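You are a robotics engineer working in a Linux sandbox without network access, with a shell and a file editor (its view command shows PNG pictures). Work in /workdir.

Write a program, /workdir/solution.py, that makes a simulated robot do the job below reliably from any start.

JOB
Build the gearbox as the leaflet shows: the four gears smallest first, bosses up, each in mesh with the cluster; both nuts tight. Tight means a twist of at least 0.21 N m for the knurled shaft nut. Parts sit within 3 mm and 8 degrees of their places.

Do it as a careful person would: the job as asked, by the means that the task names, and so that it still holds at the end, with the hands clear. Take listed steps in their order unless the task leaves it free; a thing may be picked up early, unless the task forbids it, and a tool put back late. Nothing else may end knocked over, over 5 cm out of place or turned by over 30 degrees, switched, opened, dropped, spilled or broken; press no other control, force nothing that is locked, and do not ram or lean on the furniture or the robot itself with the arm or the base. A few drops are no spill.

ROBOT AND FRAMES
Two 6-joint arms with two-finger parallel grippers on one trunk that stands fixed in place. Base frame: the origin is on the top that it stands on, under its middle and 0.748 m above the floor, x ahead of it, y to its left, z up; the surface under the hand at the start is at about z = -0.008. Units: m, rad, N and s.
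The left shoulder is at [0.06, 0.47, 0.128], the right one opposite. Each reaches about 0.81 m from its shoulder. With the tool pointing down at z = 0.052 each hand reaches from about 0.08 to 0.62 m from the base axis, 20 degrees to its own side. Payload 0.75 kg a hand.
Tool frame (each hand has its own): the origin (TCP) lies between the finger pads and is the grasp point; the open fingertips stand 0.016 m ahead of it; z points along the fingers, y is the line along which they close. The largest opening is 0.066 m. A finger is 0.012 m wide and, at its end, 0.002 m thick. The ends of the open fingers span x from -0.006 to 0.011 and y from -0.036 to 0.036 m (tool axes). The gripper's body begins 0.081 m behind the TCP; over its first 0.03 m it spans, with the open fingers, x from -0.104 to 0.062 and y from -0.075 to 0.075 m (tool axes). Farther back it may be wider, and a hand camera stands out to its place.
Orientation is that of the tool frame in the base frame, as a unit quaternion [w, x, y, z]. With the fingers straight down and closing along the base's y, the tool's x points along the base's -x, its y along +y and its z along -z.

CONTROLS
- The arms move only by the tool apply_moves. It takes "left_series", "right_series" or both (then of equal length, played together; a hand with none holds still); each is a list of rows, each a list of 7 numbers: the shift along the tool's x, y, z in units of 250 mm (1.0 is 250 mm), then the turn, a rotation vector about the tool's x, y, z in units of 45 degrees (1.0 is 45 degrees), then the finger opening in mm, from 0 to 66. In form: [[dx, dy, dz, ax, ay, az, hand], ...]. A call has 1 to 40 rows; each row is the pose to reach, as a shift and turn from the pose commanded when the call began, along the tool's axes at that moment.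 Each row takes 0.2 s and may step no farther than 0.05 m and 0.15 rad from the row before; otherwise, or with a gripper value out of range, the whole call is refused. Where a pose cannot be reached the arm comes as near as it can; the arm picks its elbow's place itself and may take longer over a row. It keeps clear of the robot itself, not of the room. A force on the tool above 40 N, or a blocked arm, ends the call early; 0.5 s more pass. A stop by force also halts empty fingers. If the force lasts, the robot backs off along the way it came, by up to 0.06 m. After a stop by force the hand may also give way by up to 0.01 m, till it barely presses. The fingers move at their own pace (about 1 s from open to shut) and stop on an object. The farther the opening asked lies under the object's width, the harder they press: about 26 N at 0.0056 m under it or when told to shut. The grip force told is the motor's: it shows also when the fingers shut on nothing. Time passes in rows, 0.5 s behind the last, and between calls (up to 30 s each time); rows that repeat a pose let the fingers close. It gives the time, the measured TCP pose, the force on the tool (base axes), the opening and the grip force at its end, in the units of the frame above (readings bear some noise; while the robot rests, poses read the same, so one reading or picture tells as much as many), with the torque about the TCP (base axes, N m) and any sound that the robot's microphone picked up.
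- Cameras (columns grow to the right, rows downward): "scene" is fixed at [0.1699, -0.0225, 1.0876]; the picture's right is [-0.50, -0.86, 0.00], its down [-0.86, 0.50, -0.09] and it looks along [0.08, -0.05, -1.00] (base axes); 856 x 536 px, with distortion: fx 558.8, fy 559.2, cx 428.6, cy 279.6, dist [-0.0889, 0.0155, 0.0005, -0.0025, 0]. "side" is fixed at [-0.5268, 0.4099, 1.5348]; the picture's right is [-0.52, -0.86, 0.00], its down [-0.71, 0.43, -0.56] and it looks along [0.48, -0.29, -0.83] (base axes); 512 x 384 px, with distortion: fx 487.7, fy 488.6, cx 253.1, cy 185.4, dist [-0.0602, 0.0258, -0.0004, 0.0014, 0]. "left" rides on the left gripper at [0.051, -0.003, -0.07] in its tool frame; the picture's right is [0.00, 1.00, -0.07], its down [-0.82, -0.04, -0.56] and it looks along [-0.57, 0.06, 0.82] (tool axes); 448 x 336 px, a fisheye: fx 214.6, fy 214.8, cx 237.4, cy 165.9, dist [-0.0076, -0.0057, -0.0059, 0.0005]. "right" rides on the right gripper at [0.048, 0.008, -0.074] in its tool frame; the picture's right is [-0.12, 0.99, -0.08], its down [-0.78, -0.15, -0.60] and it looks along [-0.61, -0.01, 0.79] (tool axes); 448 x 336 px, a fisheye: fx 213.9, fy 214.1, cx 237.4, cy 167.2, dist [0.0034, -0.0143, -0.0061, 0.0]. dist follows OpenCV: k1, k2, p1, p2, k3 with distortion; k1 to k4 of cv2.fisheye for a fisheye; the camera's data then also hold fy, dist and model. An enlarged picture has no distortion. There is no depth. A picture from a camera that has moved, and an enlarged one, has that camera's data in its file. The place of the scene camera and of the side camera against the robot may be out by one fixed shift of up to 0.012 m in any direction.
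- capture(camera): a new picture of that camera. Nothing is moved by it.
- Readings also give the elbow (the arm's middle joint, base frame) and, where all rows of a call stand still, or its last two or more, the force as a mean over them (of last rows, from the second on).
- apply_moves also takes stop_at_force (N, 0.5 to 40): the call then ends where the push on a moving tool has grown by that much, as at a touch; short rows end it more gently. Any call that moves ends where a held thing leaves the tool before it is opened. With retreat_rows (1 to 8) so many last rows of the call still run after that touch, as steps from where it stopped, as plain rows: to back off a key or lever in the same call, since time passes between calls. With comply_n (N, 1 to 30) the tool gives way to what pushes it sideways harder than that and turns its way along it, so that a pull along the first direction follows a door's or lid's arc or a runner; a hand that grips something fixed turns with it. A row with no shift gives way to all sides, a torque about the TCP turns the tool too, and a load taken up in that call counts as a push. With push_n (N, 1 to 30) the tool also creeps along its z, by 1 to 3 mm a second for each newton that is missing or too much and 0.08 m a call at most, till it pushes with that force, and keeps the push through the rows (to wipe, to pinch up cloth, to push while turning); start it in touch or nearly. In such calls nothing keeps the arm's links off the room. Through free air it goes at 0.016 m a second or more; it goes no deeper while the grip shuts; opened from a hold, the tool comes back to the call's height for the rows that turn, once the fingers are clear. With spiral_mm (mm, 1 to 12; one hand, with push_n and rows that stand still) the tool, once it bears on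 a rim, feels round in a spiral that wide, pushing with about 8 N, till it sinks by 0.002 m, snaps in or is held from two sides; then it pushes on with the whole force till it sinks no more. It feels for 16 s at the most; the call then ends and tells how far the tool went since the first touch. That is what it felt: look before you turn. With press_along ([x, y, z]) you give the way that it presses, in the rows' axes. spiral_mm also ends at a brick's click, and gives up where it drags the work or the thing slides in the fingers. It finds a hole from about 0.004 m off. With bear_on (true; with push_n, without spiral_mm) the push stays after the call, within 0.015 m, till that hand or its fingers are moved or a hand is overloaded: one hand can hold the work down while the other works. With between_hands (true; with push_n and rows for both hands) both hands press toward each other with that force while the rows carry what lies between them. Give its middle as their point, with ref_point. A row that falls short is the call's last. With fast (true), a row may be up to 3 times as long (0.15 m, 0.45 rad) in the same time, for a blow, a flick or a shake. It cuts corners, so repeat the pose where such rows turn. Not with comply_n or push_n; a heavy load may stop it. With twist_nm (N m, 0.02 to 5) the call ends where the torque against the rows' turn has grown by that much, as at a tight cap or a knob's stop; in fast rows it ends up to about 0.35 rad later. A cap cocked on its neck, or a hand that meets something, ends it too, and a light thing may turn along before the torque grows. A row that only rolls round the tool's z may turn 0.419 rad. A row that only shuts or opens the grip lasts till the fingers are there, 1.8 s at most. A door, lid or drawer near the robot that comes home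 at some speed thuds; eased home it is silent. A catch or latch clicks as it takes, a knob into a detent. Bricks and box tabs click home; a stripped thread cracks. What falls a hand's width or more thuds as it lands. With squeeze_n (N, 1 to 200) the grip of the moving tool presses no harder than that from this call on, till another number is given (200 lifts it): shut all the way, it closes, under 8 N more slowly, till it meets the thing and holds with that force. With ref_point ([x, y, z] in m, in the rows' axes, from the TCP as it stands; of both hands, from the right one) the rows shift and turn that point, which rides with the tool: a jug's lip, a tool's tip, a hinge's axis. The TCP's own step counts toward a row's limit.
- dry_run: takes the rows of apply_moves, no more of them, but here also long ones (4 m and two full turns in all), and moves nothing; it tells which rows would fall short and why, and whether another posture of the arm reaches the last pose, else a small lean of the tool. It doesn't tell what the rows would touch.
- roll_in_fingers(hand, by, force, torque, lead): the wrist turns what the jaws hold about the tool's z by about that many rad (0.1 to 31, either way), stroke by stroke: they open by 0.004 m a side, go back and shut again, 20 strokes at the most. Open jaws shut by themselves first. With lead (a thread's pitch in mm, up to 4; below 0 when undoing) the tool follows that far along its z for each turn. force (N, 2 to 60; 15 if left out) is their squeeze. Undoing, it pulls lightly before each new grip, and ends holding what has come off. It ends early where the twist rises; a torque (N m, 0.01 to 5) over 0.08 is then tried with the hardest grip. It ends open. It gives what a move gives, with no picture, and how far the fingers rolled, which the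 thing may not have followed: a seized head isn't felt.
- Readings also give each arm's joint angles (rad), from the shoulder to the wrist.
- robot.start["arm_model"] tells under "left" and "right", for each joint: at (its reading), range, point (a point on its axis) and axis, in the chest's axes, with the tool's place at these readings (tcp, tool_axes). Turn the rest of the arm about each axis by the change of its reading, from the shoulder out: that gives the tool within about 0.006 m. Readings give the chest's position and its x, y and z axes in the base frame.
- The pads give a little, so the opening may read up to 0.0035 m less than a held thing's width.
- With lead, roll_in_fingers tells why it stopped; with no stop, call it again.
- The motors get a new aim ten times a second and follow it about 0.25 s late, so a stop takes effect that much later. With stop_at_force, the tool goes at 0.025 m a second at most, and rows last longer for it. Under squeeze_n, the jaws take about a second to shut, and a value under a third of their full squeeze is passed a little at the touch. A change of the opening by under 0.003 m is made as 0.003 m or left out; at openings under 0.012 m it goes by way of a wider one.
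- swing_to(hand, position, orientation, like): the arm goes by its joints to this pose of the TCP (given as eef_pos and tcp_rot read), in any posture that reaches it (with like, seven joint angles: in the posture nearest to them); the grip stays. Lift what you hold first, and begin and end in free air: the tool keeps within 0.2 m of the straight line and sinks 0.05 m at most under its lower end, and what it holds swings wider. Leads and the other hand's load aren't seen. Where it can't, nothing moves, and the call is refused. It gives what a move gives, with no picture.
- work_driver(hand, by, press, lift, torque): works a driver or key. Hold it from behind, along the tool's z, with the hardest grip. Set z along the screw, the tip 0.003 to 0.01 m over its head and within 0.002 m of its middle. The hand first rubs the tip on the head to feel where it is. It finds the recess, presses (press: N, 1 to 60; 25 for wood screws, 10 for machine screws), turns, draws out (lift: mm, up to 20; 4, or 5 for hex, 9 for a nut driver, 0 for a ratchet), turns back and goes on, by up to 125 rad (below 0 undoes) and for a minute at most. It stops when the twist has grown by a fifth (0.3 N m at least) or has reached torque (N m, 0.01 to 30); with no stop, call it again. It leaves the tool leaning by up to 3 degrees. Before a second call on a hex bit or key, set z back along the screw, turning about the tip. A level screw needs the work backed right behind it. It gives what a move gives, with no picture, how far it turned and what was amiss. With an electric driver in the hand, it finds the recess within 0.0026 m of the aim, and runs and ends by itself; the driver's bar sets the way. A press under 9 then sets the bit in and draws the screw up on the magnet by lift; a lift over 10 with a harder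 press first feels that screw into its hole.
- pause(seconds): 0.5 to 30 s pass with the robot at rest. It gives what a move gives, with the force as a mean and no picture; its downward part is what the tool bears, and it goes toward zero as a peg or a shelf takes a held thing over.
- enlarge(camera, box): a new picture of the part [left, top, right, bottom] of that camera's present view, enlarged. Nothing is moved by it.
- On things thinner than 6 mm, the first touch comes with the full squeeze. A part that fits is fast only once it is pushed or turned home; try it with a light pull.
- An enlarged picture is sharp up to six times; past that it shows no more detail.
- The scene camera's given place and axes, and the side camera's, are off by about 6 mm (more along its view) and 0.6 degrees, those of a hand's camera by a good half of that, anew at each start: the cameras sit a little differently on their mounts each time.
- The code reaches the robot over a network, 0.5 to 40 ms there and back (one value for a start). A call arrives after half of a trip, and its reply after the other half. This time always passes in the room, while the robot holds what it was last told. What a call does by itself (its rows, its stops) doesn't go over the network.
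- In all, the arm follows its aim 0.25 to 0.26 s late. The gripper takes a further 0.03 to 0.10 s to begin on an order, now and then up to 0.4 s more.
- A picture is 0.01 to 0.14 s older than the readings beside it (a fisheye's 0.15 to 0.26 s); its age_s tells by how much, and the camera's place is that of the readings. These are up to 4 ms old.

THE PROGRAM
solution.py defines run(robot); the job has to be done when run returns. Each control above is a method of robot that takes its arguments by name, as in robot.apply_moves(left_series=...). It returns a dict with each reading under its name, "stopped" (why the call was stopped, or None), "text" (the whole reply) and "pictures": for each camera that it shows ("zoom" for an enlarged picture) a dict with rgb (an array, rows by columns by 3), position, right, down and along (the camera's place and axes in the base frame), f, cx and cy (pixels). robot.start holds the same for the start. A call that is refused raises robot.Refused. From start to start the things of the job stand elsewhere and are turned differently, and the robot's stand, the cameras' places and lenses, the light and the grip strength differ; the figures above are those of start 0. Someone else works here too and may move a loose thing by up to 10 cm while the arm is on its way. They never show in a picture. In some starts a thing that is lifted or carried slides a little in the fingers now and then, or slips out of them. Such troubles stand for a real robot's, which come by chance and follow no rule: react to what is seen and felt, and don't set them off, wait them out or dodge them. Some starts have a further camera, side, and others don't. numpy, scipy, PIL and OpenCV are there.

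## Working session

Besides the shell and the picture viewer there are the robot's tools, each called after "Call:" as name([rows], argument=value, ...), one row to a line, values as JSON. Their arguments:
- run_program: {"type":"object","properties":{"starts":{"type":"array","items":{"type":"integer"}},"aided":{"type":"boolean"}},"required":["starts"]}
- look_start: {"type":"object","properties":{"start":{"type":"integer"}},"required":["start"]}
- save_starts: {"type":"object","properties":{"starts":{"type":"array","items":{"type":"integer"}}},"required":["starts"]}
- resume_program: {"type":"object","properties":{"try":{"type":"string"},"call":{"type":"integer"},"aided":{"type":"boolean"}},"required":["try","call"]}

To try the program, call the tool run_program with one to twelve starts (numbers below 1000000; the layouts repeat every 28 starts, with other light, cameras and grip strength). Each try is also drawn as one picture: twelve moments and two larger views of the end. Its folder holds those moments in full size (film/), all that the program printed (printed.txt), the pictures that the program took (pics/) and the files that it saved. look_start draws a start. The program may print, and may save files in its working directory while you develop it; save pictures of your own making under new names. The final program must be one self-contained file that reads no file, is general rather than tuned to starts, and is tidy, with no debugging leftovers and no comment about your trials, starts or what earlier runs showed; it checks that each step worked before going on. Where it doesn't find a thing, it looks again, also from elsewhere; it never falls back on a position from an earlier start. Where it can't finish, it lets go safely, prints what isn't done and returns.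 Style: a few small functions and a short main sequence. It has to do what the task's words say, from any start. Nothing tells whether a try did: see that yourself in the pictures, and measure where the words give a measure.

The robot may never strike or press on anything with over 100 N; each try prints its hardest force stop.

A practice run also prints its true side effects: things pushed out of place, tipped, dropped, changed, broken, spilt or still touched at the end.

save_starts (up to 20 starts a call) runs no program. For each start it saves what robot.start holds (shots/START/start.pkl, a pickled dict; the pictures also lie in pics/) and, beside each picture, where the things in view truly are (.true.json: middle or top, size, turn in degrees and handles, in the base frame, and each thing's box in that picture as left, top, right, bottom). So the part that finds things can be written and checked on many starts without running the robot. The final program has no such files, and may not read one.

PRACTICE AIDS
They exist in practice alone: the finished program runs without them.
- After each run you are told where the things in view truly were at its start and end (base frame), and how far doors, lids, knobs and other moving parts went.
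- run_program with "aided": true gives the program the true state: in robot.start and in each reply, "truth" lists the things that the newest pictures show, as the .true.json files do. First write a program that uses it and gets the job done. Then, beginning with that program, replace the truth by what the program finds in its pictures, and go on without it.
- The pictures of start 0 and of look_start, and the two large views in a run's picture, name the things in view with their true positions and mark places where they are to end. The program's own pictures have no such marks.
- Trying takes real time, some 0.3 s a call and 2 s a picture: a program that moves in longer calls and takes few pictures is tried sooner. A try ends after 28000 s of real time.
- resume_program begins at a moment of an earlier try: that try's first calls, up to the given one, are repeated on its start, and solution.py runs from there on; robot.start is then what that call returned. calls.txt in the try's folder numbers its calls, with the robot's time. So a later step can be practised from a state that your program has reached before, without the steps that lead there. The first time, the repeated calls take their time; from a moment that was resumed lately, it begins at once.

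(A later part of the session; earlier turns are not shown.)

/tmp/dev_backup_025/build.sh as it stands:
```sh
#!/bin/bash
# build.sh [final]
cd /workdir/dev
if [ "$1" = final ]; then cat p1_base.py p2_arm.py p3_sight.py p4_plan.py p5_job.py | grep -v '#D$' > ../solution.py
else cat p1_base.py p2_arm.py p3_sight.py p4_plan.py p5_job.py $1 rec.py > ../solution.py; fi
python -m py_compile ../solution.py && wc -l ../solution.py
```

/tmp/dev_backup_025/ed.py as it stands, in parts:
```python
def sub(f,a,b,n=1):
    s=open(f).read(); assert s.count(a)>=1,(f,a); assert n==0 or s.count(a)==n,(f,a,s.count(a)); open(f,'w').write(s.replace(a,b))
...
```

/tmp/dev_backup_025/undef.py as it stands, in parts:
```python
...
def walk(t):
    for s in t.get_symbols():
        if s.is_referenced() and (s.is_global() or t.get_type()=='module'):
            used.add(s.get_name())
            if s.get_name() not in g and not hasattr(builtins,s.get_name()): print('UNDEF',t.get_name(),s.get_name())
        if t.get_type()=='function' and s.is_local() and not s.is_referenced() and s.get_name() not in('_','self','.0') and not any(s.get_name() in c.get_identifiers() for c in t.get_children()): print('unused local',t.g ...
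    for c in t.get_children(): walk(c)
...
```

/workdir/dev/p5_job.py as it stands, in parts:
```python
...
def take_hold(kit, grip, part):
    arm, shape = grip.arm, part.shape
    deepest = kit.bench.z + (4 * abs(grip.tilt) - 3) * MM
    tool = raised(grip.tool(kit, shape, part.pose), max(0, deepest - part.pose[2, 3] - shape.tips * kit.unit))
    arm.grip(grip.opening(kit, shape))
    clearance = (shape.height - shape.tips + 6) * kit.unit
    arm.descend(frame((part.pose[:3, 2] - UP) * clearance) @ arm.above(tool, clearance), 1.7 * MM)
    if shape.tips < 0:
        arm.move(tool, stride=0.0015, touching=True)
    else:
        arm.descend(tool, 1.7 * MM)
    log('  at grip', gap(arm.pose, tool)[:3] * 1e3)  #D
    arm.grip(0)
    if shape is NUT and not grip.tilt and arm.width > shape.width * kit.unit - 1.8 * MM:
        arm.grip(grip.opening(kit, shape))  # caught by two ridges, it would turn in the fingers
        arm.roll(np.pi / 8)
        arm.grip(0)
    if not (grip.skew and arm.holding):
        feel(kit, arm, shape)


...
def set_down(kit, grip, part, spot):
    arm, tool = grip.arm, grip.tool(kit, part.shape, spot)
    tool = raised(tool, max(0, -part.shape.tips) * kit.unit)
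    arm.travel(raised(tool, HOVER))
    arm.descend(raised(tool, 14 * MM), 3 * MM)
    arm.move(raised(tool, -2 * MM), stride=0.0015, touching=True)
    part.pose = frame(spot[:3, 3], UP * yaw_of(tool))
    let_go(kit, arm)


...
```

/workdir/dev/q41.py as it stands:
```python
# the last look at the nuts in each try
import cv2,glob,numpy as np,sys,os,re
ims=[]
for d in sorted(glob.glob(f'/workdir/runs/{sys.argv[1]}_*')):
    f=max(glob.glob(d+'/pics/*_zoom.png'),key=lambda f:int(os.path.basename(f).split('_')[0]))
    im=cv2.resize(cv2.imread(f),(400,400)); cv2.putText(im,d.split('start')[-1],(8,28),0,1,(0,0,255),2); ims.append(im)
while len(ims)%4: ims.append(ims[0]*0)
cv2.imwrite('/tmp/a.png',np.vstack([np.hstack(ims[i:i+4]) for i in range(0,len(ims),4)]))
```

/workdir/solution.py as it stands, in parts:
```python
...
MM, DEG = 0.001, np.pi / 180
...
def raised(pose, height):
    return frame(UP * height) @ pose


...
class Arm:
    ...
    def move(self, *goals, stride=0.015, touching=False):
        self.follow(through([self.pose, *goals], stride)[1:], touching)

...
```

Call:
run_program(starts=[115,116,117,118,120,121,122,123])

```text
start 115: the program ran to its end; ended at 1415 s after 932 calls; force stops 0; side effects: none; picture: runs/049_start115/film.png
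truly, at the start (base frame, m): bronze washer middle [0.293, 0.279, 0.032], turned -100.0 degrees; spacer collar middle [0.439, 0.192, 0.004], turned -116.0 degrees; black shim middle [0.289, 0.233, 0.032], turned -97.0 degrees; stepped gear cluster middle [0.263, 0.093, 0.038], turned 114.0 degrees; smallest gear middle [0.2, -0.345, 0.006], turned -127.0 degrees; small gear middle [0.374, -0.427, 0.006], turned 112.0 degrees; large gear middle [0.05, -0.278, 0.006], turned -127.0 degrees; largest gear middle [0.165, 0.328, 0.006], turned 81.0 degrees; bearing bridge middle [0.149, 0.027, 0.003], turned -81.0 degrees; knurled shaft nut middle [0.275, -0.397, 0.004], turned -92.0 degrees; knurled shaft nut middle [0.38, -0.147, 0.004], turned 9.0 degrees; leaflet middle [0.555, -0.082, 0.133], turned -94.0 degrees; knurled tower cap middle [0.357, 0.37, 0.013], turned -48.0 degrees; throttle slide middle [0.434, 0.393, 0.036], turned -72.0 degrees
truly, at the end (base frame, m): bronze washer middle [0.273, -0.036, 0.019], turned -65.0 degrees; spacer collar middle [0.267, -0.091, 0.024], turned 159.0 degrees; black shim middle [0.267, -0.091, 0.099], turned -91.0 degrees; stepped gear cluster middle [0.274, -0.036, 0.061], turned 102.0 degrees; smallest gear middle [0.267, -0.091, 0.039], turned -133.0 degrees; small gear middle [0.267, -0.091, 0.056], turned 171.0 degrees; large gear middle [0.267, -0.091, 0.073], turned -155.0 degrees; largest gear middle [0.267, -0.091, 0.09], turned -67.0 degrees; bearing bridge middle [0.27, -0.064, 0.106], turned -97.0 degrees; knurled shaft nut middle [0.267, -0.092, 0.118], turned 25.0 degrees; knurled shaft nut middle [0.273, -0.036, 0.119], turned -135.0 degrees; orange air filter middle [0.289, 0.536, 0.02], turned -98.0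 degrees; slide spring middle [0.373, 0.593, 0.01], turned -152.0 degrees
The gearbox is built.

start 116: the program ran to its end; ended at 1211 s after 957 calls; force stops 1, the hardest at 51 N; side effects: none; picture: runs/049_start116/film.png
truly, at the start (base frame, m): bronze washer middle [0.238, 0.353, 0.026], turned -92.0 degrees; spacer collar middle [0.2, 0.167, -0.003], turned -2.0 degrees; black shim middle [0.236, 0.305, 0.026], turned -92.0 degrees; stepped gear cluster middle [0.106, 0.176, 0.031], turned -103.0 degrees; smallest gear middle [0.234, -0.218, -0.001], turned 105.0 degrees; small gear middle [0.37, 0.289, -0.001], turned -160.0 degrees; large gear middle [0.216, -0.418, -0.001], turned -98.0 degrees; largest gear middle [0.128, -0.138, -0.001], turned 125.0 degrees; bearing bridge middle [0.007, 0.238, -0.004], turned 114.0 degrees; knurled shaft nut middle [0.225, -0.129, -0.003], turned -70.0 degrees; knurled shaft nut middle [0.329, -0.017, -0.003], turned 27.0 degrees; leaflet middle [0.544, -0.018, 0.126], turned -84.0 degrees; throttle slide middle [0.368, 0.471, 0.031], turned -67.0 degrees; red choke plunger middle [0.369, 0.523, 0.027], turned -92.0 degrees; knurled tower cap middle [0.242, 0.493, 0.006], turned -39.0 degrees; silver pilot jet middle [0.371, 0.575, 0.024], turned -92.0 degrees
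truly, at the end (base frame, m): spacer collar middle [0.24, -0.02, 0.018], turned 130.0 degrees; black shim middle [0.239, -0.02, 0.095], turned -120.0 degrees; stepped gear cluster middle [0.241, 0.037, 0.055], turned -92.0 degrees; smallest gear middle [0.24, -0.02, 0.033], turned 122.0 degrees; small gear middle [0.24, -0.02, 0.05], turned -75.0 degrees; large gear middle [0.239, -0.02, 0.067], turned -43.0 degrees; largest gear middle [0.24, -0.02, 0.085], turned 121.0 degrees; bearing bridge middle [0.241, 0.009, 0.102], turned 88.0 degrees; knurled shaft nut middle [0.239, -0.02, 0.114], turned 151.0 degrees; knurled shaft nut middle [0.241, 0.037, 0.115], turned -107.0 degrees; orange air filter middle [0.254, 0.611, 0.015], turned -70.0 degrees; brass main jet middle [0.373, 0.628, 0.022], turned -92.0 degrees; silver pilot jet middle [0.371, 0.575, 0.024], turned -92.0 degrees; knurled tower cap middle [0.242, 0.493, 0.006], turned -39.0 degrees; red choke plunger middle [0.369, 0.523, 0.027], turned -92.0 degrees; float chamber lid middle [0.33, 0.961, -0.003], turned -92.0 degrees
The gearbox is built.

start 117: the program ran to its end; ended at 1162 s after 679 calls; force stops 1, the hardest at 40 N; side effects: none; picture: runs/049_start117/film.png
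truly, at the start (base frame, m): bronze washer middle [0.307, 0.325, 0.036], turned -95.0 degrees; spacer collar middle [0.418, -0.064, 0.007], turned 95.0 degrees; black shim middle [0.302, 0.278, 0.036], turned -95.0 degrees; stepped gear cluster middle [0.191, 0.149, 0.041], turned -177.0 degrees; smallest gear middle [0.167, -0.114, 0.009], turned 170.0 degrees; small gear middle [0.355, -0.197, 0.009], turned -163.0 degrees; large gear middle [0.463, 0.335, 0.009], turned -130.0 degrees; largest gear middle [0.291, -0.364, 0.009], turned 100.0 degrees; bearing bridge middle [0.416, 0.13, 0.006], turned 6.0 degrees; knurled shaft nut middle [0.19, -0.305, 0.007], turned -174.0 degrees; knurled shaft nut middle [0.405, -0.437, 0.007], turned 90.0 degrees; knurled tower cap middle [0.368, 0.39, 0.015], turned -96.0 degrees; leaflet middle [0.598, -0.027, 0.125], turned -97.0 degrees; throttle slide middle [0.445, 0.444, 0.037], turned -70.0 degrees; orange air filter middle [0.281, 0.504, 0.022], turned -140.0 degrees; red choke plunger middle [0.448, 0.49, 0.033], turned -95.0 degrees
truly, at the end (base frame, m): bronze washer middle [0.291, 0.01, 0.022], turned -80.0 degrees; spacer collar middle [0.286, -0.047, 0.027], turned 112.0 degrees; black shim middle [0.286, -0.047, 0.103], turned -137.0 degrees; stepped gear cluster middle [0.292, 0.01, 0.064], turned -172.0 degrees; smallest gear middle [0.286, -0.047, 0.043], turned 165.0 degrees; small gear middle [0.286, -0.047, 0.06], turned -139.0 degrees; large gear middle [0.286, -0.047, 0.076], turned 154.0 degrees; largest gear middle [0.286, -0.046, 0.093], turned 145.0 degrees; bearing bridge middle [0.289, -0.018, 0.11], turned -96.0 degrees; knurled shaft nut middle [0.286, -0.047, 0.123], turned 96.0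 degrees; knurled shaft nut middle [0.292, 0.01, 0.123], turned 69.0 degrees; orange air filter middle [0.281, 0.504, 0.022], turned -140.0 degrees; slide spring middle [0.43, 0.626, 0.013], turned -45.0 degrees
The gearbox is built.

start 118: the program ran to its end; ended at 1241 s after 1143 calls; force stops 1, the hardest at 48 N; side effects: none; picture: runs/049_start118/film.png
truly, at the start (base frame, m): bronze washer middle [0.213, 0.366, 0.027], turned -89.0 degrees; spacer collar middle [0.158, -0.356, -0.003], turned -152.0 degrees; black shim middle [0.214, 0.317, 0.027], turned -89.0 degrees; stepped gear cluster middle [0.332, 0.202, 0.033], turned -97.0 degrees; smallest gear middle [0.334, -0.331, -0.001], turned 157.0 degrees; small gear middle [0.281, 0.352, -0.001], turned 130.0 degrees; large gear middle [0.066, -0.127, -0.001], turned -120.0 degrees; largest gear middle [0.2, -0.267, -0.001], turned 112.0 degrees; bearing bridge middle [0.322, -0.14, -0.004], turned -103.0 degrees; knurled shaft nut middle [0.426, 0.299, -0.003], turned 114.0 degrees; knurled shaft nut middle [0.356, -0.021, -0.003], turned -24.0 degrees; leaflet middle [0.538, 0.027, 0.128], turned -93.0 degrees; white plug middle [0.51, -0.676, -0.003], turned -89.0 degrees; throttle slide middle [0.337, 0.49, 0.032], turned -64.0 degrees; knurled tower cap middle [0.233, 0.461, 0.007], turned -76.0 degrees; red choke plunger middle [0.335, 0.543, 0.028], turned -89.0 degrees
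truly, at the end (base frame, m): bronze washer middle [0.234, 0.052, 0.013], turned 101.0 degrees; spacer collar middle [0.235, -0.007, 0.019], turned 2.0 degrees; black shim middle [0.235, -0.007, 0.097], turned -67.0 degrees; stepped gear cluster middle [0.234, 0.052, 0.057], turned -124.0 degrees; smallest gear middle [0.235, -0.007, 0.034], turned -155.0 degrees; small gear middle [0.235, -0.007, 0.052], turned -152.0 degrees; large gear middle [0.235, -0.007, 0.07], turned -133.0 degrees; largest gear middle [0.235, -0.007, 0.087], turned 125.0 degrees; bearing bridge middle [0.234, 0.023, 0.105], turned -89.0 degrees; knurled shaft nut middle [0.235, -0.007, 0.117], turned -171.0 degrees; knurled shaft nut middle [0.234, 0.052, 0.118], turned -154.0 degrees; slide spring middle [0.25, 0.665, 0.004], turned -57.0 degrees; orange air filter middle [0.184, 0.55, 0.015], turned -128.0 degrees; brass main jet middle [0.333, 0.649, 0.022], turned -89.0 degrees; silver pilot jet middle [0.334, 0.596, 0.024], turned -89.0 degrees; red choke plunger middle [0.335, 0.543, 0.028], turned -89.0 degrees
The gearbox is built.

start 120: the program ran to its end; ended at 1284 s after 1003 calls; force stops 0; side effects: none; picture: runs/049_start120/film.png
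truly, at the start (base frame, m): bronze washer middle [0.242, 0.262, 0.033], turned -90.0 degrees; spacer collar middle [0.383, -0.407, 0.003], turned 26.0 degrees; black shim middle [0.241, 0.214, 0.033], turned -90.0 degrees; stepped gear cluster middle [0.132, 0.035, 0.038], turned -115.0 degrees; smallest gear middle [0.244, -0.466, 0.005], turned 131.0 degrees; small gear middle [0.417, 0.212, 0.005], turned -88.0 degrees; large gear middle [0.366, -0.256, 0.005], turned -87.0 degrees; largest gear middle [0.248, -0.28, 0.005], turned -48.0 degrees; bearing bridge middle [0.17, 0.363, 0.002], turned 33.0 degrees; knurled shaft nut middle [0.098, -0.223, 0.003], turned 153.0 degrees; knurled shaft nut middle [0.132, -0.098, 0.003], turned -143.0 degrees; leaflet middle [0.57, -0.149, 0.125], turned -85.0 degrees; knurled tower cap middle [0.319, 0.344, 0.011], turned -34.0 degrees; throttle slide middle [0.368, 0.391, 0.034], turned -65.0 degrees; red choke plunger middle [0.368, 0.439, 0.03], turned -90.0 degrees
truly, at the end (base frame, m): bronze washer middle [0.255, -0.053, 0.019], turned -102.0 degrees; spacer collar middle [0.254, -0.111, 0.025], turned 79.0 degrees; black shim middle [0.255, -0.112, 0.102], turned -131.0 degrees; stepped gear cluster middle [0.255, -0.053, 0.062], turned -130.0 degrees; smallest gear middle [0.255, -0.111, 0.04], turned 130.0 degrees; small gear middle [0.254, -0.111, 0.057], turned -169.0 degrees; large gear middle [0.255, -0.111, 0.075], turned -13.0 degrees; largest gear middle [0.255, -0.112, 0.092], turned -32.0 degrees; bearing bridge middle [0.255, -0.083, 0.109], turned -91.0 degrees; knurled shaft nut middle [0.255, -0.053, 0.122], turned -125.0 degrees; knurled shaft nut middle [0.254, -0.111, 0.122], turned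 175.0 degrees; orange air filter middle [0.221, 0.537, 0.019], turned -40.0 degrees; float chamber lid middle [0.315, 0.873, 0.004], turned -90.0 degrees; slide spring middle [0.274, 0.509, 0.009], turned -139.0 degrees; brass main jet middle [0.368, 0.534, 0.025], turned -90.0 degrees; blue fuel union middle [0.38, 0.896, 0.003], turned 120.0 degrees
The gearbox is built.

start 121: the program ran to its end; ended at 1107 s after 858 calls; force stops 0; side effects: none; picture: runs/049_start121/film.png
truly, at the start (base frame, m): bronze washer middle [0.164, 0.338, 0.027], turned -90.0 degrees; spacer collar middle [0.25, -0.296, -0.002], turned -120.0 degrees; black shim middle [0.163, 0.291, 0.027], turned -90.0 degrees; stepped gear cluster middle [0.24, 0.176, 0.032], turned 124.0 degrees; smallest gear middle [0.164, -0.243, 0.0], turned 85.0 degrees; small gear middle [0.222, -0.42, 0.0], turned -41.0 degrees; large gear middle [0.267, -0.203, 0.0], turned -55.0 degrees; largest gear middle [0.337, 0.354, 0.0], turned 91.0 degrees; bearing bridge middle [0.076, 0.236, -0.003], turned -45.0 degrees; knurled shaft nut middle [0.299, 0.024, -0.002], turned -163.0 degrees; knurled shaft nut middle [0.324, 0.165, -0.002], turned 69.0 degrees; leaflet middle [0.466, -0.109, 0.116], turned -90.0 degrees; throttle slide middle [0.291, 0.463, 0.03], turned -65.0 degrees; knurled tower cap middle [0.225, 0.416, 0.007], turned -34.0 degrees; red choke plunger middle [0.29, 0.513, 0.026], turned -90.0 degrees; silver pilot jet middle [0.291, 0.564, 0.023], turned -90.0 degrees
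truly, at the end (base frame, m): bronze washer middle [0.176, 0.023, 0.013], turned -101.0 degrees; spacer collar middle [0.175, -0.034, 0.018], turned -89.0 degrees; black shim middle [0.176, -0.035, 0.094], turned -93.0 degrees; stepped gear cluster middle [0.176, 0.023, 0.055], turned 114.0 degrees; smallest gear middle [0.176, -0.034, 0.034], turned 95.0 degrees; small gear middle [0.176, -0.034, 0.05], turned 35.0 degrees; large gear middle [0.175, -0.034, 0.067], turned -32.0 degrees; largest gear middle [0.176, -0.034, 0.084], turned 42.0 degrees; bearing bridge middle [0.176, -0.006, 0.101], turned -91.0 degrees; knurled shaft nut middle [0.176, -0.034, 0.113], turned -140.0 degrees; knurled shaft nut middle [0.176, 0.023, 0.114], turned 36.0 degrees; orange air filter middle [0.168, 0.618, 0.015], turned -56.0 degrees; slide spring middle [0.236, 0.629, 0.004], turned -111.0 degrees; brass main jet middle [0.291, 0.614, 0.021], turned -90.0 degrees; silver pilot jet middle [0.291, 0.564, 0.023], turned -90.0 degrees; red choke plunger middle [0.29, 0.513, 0.026], turned -90.0 degrees
The gearbox is built.

start 122: the program ran to its end; ended at 1126 s after 701 calls; force stops 0; side effects: none; picture: runs/049_start122/film.png
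truly, at the start (base frame, m): bronze washer middle [0.274, 0.335, 0.031], turned -96.0 degrees; spacer collar middle [0.402, -0.098, 0.002], turned 120.0 degrees; black shim middle [0.271, 0.288, 0.031], turned -93.0 degrees; stepped gear cluster middle [0.258, 0.173, 0.036], turned 57.0 degrees; smallest gear middle [0.353, 0.395, 0.004], turned -176.0 degrees; small gear middle [0.347, -0.223, 0.004], turned -99.0 degrees; large gear middle [0.082, -0.269, 0.004], turned -69.0 degrees; largest gear middle [0.411, -0.389, 0.004], turned -69.0 degrees; bearing bridge middle [0.565, 0.152, 0.001], turned 1.0 degrees; knurled shaft nut middle [0.224, -0.335, 0.002], turned 11.0 degrees; knurled shaft nut middle [0.361, -0.057, 0.002], turned -32.0 degrees; throttle slide middle [0.406, 0.458, 0.033], turned -68.0 degrees; knurled tower cap middle [0.294, 0.453, 0.01], turned -113.0 degrees; red choke plunger middle [0.408, 0.505, 0.029], turned -93.0 degrees; orange air filter middle [0.236, 0.529, 0.018], turned -124.0 degrees; silver pilot jet middle [0.41, 0.553, 0.026], turned -93.0 degrees
truly, at the end (base frame, m): bronze washer middle [0.272, 0.019, 0.018], turned -83.0 degrees; spacer collar middle [0.269, -0.037, 0.023], turned 25.0 degrees; black shim middle [0.269, -0.037, 0.098], turned -76.0 degrees; stepped gear cluster middle [0.272, 0.019, 0.059], turned 47.0 degrees; smallest gear middle [0.269, -0.038, 0.038], turned 102.0 degrees; small gear middle [0.269, -0.037, 0.054], turned -69.0 degrees; large gear middle [0.269, -0.038, 0.071], turned -91.0 degrees; largest gear middle [0.269, -0.037, 0.088], turned -12.0 degrees; bearing bridge middle [0.27, -0.009, 0.105], turned -94.0 degrees; knurled shaft nut middle [0.269, -0.037, 0.117], turned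 -66.0 degrees; knurled shaft nut middle [0.272, 0.019, 0.117], turned 168.0 degrees; slide spring middle [0.301, 0.638, 0.008], turned -41.0 degrees; orange air filter middle [0.236, 0.529, 0.018], turned -124.0 degrees; brass main jet middle [0.413, 0.601, 0.024], turned -93.0 degrees; silver pilot jet middle [0.41, 0.553, 0.026], turned -93.0 degrees
The gearbox is built.

start 123: the program ran to its end; ended at 1275 s after 1119 calls; force stops 0; side effects: none; picture: runs/049_start123/film.png
truly, at the start (base frame, m): bronze washer middle [0.226, 0.327, 0.03], turned -97.0 degrees; spacer collar middle [0.239, -0.361, 0.001], turned -67.0 degrees; black shim middle [0.22, 0.28, 0.03], turned -97.0 degrees; stepped gear cluster middle [0.069, 0.233, 0.035], turned -173.0 degrees; smallest gear middle [0.344, 0.176, 0.003], turned -10.0 degrees; small gear middle [0.09, -0.232, 0.003], turned -81.0 degrees; large gear middle [0.333, -0.32, 0.003], turned -121.0 degrees; largest gear middle [0.218, -0.246, 0.003], turned -102.0 degrees; bearing bridge middle [0.321, -0.041, 0.0], turned 36.0 degrees; knurled shaft nut middle [0.091, 0.013, 0.001], turned -4.0 degrees; knurled shaft nut middle [0.183, 0.252, 0.001], turned 126.0 degrees; throttle slide middle [0.366, 0.437, 0.034], turned -72.0 degrees; leaflet middle [0.509, -0.002, 0.131], turned -99.0 degrees; red choke plunger middle [0.371, 0.487, 0.03], turned -97.0 degrees; knurled tower cap middle [0.306, 0.438, 0.01], turned -58.0 degrees; silver pilot jet middle [0.377, 0.537, 0.026], turned -97.0 degrees
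truly, at the end (base frame, m): black shim middle [0.197, -0.044, 0.098], turned -77.0 degrees; stepped gear cluster middle [0.203, 0.013, 0.059], turned -160.0 degrees; smallest gear middle [0.196, -0.044, 0.037], turned 97.0 degrees; small gear middle [0.197, -0.044, 0.054], turned -59.0 degrees; large gear middle [0.197, -0.044, 0.071], turned -74.0 degrees; largest gear middle [0.197, -0.045, 0.088], turned -84.0 degrees; bearing bridge middle [0.201, -0.015, 0.105], turned 83.0 degrees; knurled shaft nut middle [0.197, -0.044, 0.117], turned -65.0 degrees; knurled shaft nut middle [0.203, 0.013, 0.118], turned 135.0 degrees; orange air filter middle [0.218, 0.577, 0.018], turned -53.0 degrees; brass main jet middle [0.383, 0.588, 0.024], turned -97.0 degrees; slide spring middle [0.335, 0.561, 0.007], turned -102.0 degrees; white plug middle [0.377, -0.745, 0.0], turned -97.0 degrees; silver pilot jet middle [0.377, 0.537, 0.026], turned -97.0 degrees; float chamber lid middle [0.369, 0.926, 0.001], turned -97.0 degrees
The gearbox is built.
```

```bash
cd /workdir/dev; python q34.py 049 | grep -E "####|SB|UPR" | sed -E 's/(c[0-9] ){4,}/cN.. /g' | cut -c1-190; grep -h -B3 -A1 "passed its limit" ../runs/049*/log.txt | cut -c1-130; python q48.py | grep 049; python q41.py 049
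```

```text
##### 049_start115
186 coll R0 SB:left tool
261 clus L20 SB:left tool
294 clus L20 |d0 2.7/-1 SB:'it does not go on i
459 gear R0 SB:left tool
500 gear R0 SB:left tool
##### 049_start116
292 coll L10 |d6 0.7/3 SB:'it does not go on i
##### 049_start117
555 nut R0  |d1 0.2/5 seat8.3 SB:'it is not between t seat0.6 T seat0.6
##### 049_start118
374 wash L10 |d2 0.4/4 SB:'it does not go on i
##### 049_start120
381 gear R10 SB:left tool
458 gear L0 relay SB:left tool
549 gear R0 SB:left tool
##### 049_start121
##### 049_start122
##### 049_start123
472 wash L0 SB:'it is not where it 
552 coll R10 |d7 0.9/2 SB:'it does not go on i
700 gear R0 SB:'it is not where it 
[719]    descend 5 [-0.3  0.2 -3.2]
[719]   at grip [-0.3  0.3 -3.2]
[723]    descend 0 [ 1.4 -1.7  1. ]
[724]    .. apply_moves {'stopped': 'stopped in row 12 (right hand): the force on the tool passed its limit at 51 N (the readings 
[726] plan first nut 0 (0 0) right [ 0.   0.  51.3 67.9] None
--
[642]    .. apply_moves {'stopped': 'stopped in row 12 (left hand): the torque grew by the amount asked; the commanded pose is now
[642]   stroke 0.4 w 24.1 [-0.4  3.2]
[647]   pinch [-0.1  1.  -4.8]
[648]    .. apply_moves {'stopped': 'stopped in row 2 (left hand): the force on the tool passed its limit at 40 N (the readings ar
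[648] SETBACK 'it is not between the fingers') [array([293.6,   8.5, 145.7])]
--
[396] SETBACK 'it does not go on its shaft') [array([234. ,  53.4, 149.6])]
[399]    descend 0 [-1.2 -0.3  2.6]
[401]    descend 1 [0.7 0.9 0.3]
[402]    .. apply_moves {'stopped': 'stopped in row 12 (left hand): the force on the tool passed its limit at 48 N (the readings a
[404] plan bronze washer 10 (3 7) left [ 10.    0.  -68.9 -67.4] None
049_start118 largest 0.88 [5.4, 2.1] 2.2
049_start123 large 0.81 [24.1, 16.8, 8.9, 2.5, 2.5, 1.6] -1.0
```

View /tmp/a.png

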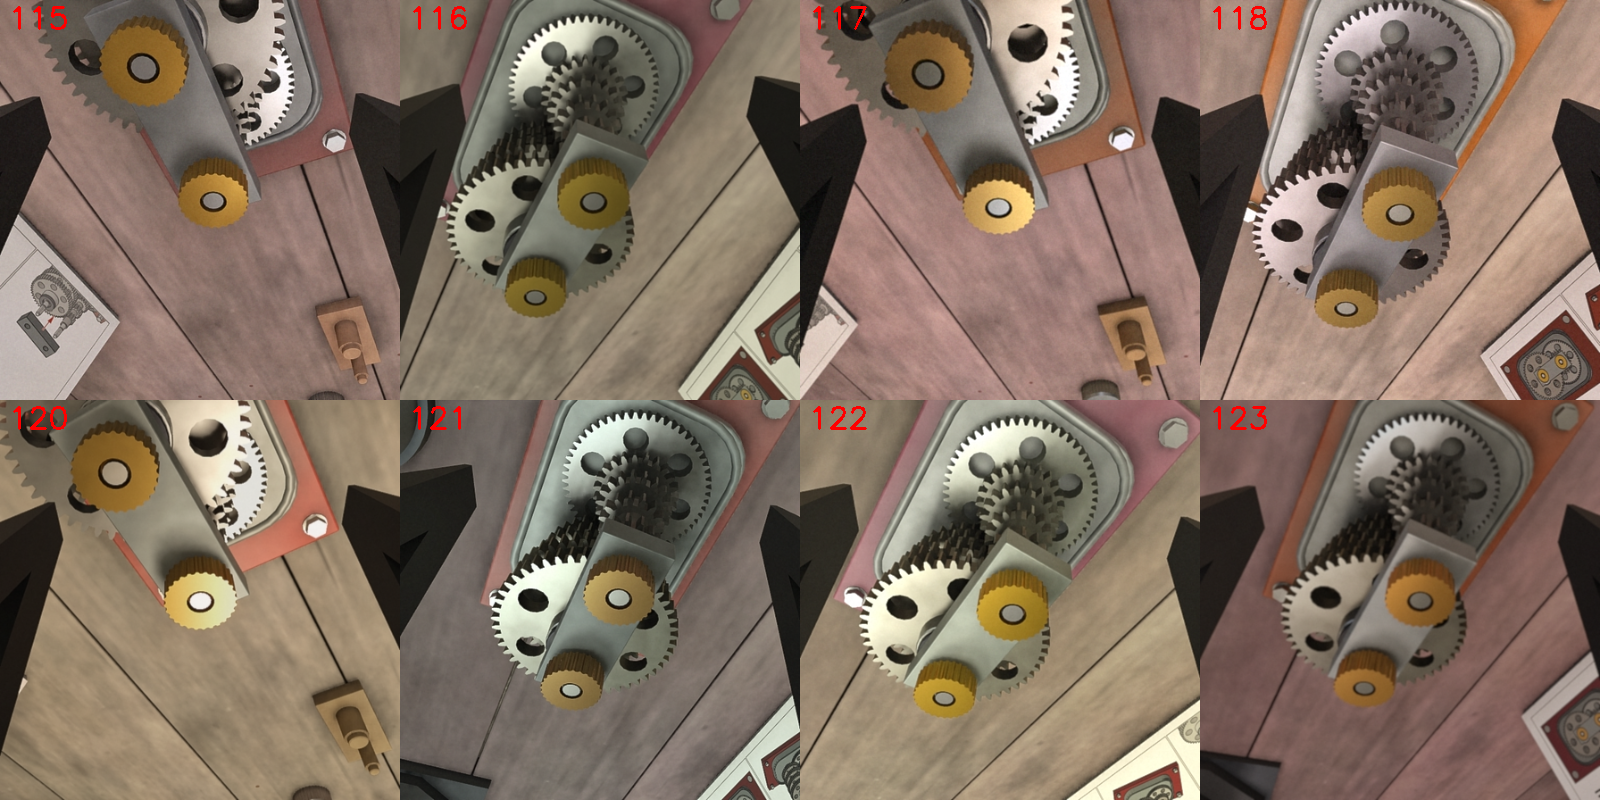

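```bash
cd /workdir/dev; cat > /tmp/e.py <<'E'
import sys; sys.path.insert(0,'/workdir/dev')
from ed import *
f='p5_job.py'
sub(f,"    arm.move(raised(tool, -2 * MM), stride=0.0015, touching=True)\n","    arm.move(tool, stride=0.0015, touching=True)\n")
E
python /tmp/e.py; mkdir -p v8; cp p[1-5]_*.py v8/; ./build.sh final; cd ..; python -m py_compile solution.py; python -m pyflakes solution.py 2>&1 | head; awk 'length>120' solution.py; grep -nE "\blog\(|shot\(|checkpoint|Rec\(|#D|open\(|pickle|truth|import " solution.py; grep -n "print(" solution.py; grep -nE "#" solution.py | grep -v "# -----" | cut -c1-150; python - <<'E'
import ast
t=ast.parse(open('/workdir/solution.py').read())
L=sorted(((n.end_lineno-n.lineno+1,n.name) for n in ast.walk(t) if isinstance(n,ast.FunctionDef)),reverse=True); print(len(L),L[:8])
for n in ast.walk(t):
    if isinstance(n,ast.FunctionDef):
        st={x.id for x in ast.walk(n) if isinstance(x,ast.Name) and isinstance(x.ctx,ast.Store)}|{a.arg for a in n.args.args}; ld={x.id for x in ast.walk(n) if isinstance(x,ast.Name) and isinstance(x.ctx,ast.Load)}
        u=st-ld-{'_','self'}
        if u: print(n.name,u)
E
tail -45 solution.py
```

```text
1748 ../solution.py
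python3.13: No module named pyflakes
7:from contextlib import suppress
8:from copy import copy
9:from dataclasses import dataclass, replace
10:from functools import partial
11:from itertools import product
13:import cv2
14:import numpy as np
15:from numpy.linalg import inv, norm
16:from scipy.spatial.transform import Rotation
141:        return np.log(colour + 12), (self.margin(pixels) > 0) & colour.any(-1)
1745:        print('The gearbox is built.')
1747:        print(f'Stopped: {setback}. Not done: {", ".join(missing)}.')
26:TROUBLES = Setback, ValueError, cv2.error  # a fit or a search that breaks down counts as a setback too
117:        if picture.get('model') == 'fisheye':  # its pixels count from their corners
550:# x, distance from the middle line, z, turn from the arm's own bearing and tilt (degrees)
629:    width: float = 0       # where the fingers hold it
630:    tips: float = 0        # and how high their tips then are
631:    teeth: tuple = ()      # height, count, pitch radius
632:    feet: tuple = ()       # lower edges of its walls, running with the outside on their right
634:    drums: tuple = ()      # for a part that can fall over: bottom, top, bore and radius of each step
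635:    slant: float = 0       # by how much it has fallen over
704:UNMESHED = 5.4  # how much too high a gear stands on the teeth of its pinion
872:    shaft: float           # its place along the plate,
873:    seat: float            # the height of its seat
874:    holder: float = 0      # and of the holder it comes on, in nominal millimetres
877:    grip: object = None    # the grip that it was last held with
878:    held: np.ndarray = None  # its pose in the tool frame when the fingers closed
879:    tried: tuple = ()      # grips that did not get it up
881:    secured: bool = False  # a nut is tight, a ring has been centred, another part has been worked down anew
1412:    miss[2] = max(miss[2], 0)  # nothing can sink into its seat
1438:        arm.grip(grip.opening(kit, shape))  # caught by two ridges, it would turn in the fingers
182 [(30, 'sink'), (23, 'calibrate'), (23, 'advance'), (21, 'sense_grip'), (21, 'best_grip'), (20, 'sense_seat'), (19, 'match'), (19, 'fit_flaws')]
        arm = nearest(arms, kit.plate[:3, 3])
        with suppress(Setback):
            kit.measure_plate(look_round(arm.other if again else arm, kit.on_shaft(0, 70)[:3, 3], 0.1))
            return
        take_overview(kit.bench, arms)
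    raise Setback('the base plate is not to be seen')


def survey(bench, arms):
    """Calibrates the arms and finds the plate and the parts."""
    take_overview(bench, arms)
    calibrate(bench, arms)
    kit = Kit(bench)
    find_plate(kit, arms)
    kit.spot_parts()
    kit.map_clutter()
    return kit


def withdraw(arms):
    """Takes the hands clear of the work."""
    for arm in arms * 3:
        with suppress(Setback, arm.robot.Refused):
            if arm.opening == 0:
                arm.grip(WIDE_OPEN)
            arm.park()


def run(robot):
    bench = Bench(robot)
    arms = left, right = Arm(robot, 'left', bench), Arm(robot, 'right', bench)
    left.other, right.other = right, left
    missing = [part.name for part in leaflet_order()]
    try:
        kit = survey(bench, arms)
        for part in kit.parts:
            with suppress(Setback):
                persevere(make_room, kit, arms, part)
        for part in kit.parts:
            persevere(advance, kit, arms, part)
            missing.remove(part.name)
        print('The gearbox is built.')
    except (*TROUBLES, robot.Refused) as setback:
        print(f'Stopped: {setback}. Not done: {", ".join(missing)}.')
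    withdraw(arms)
```

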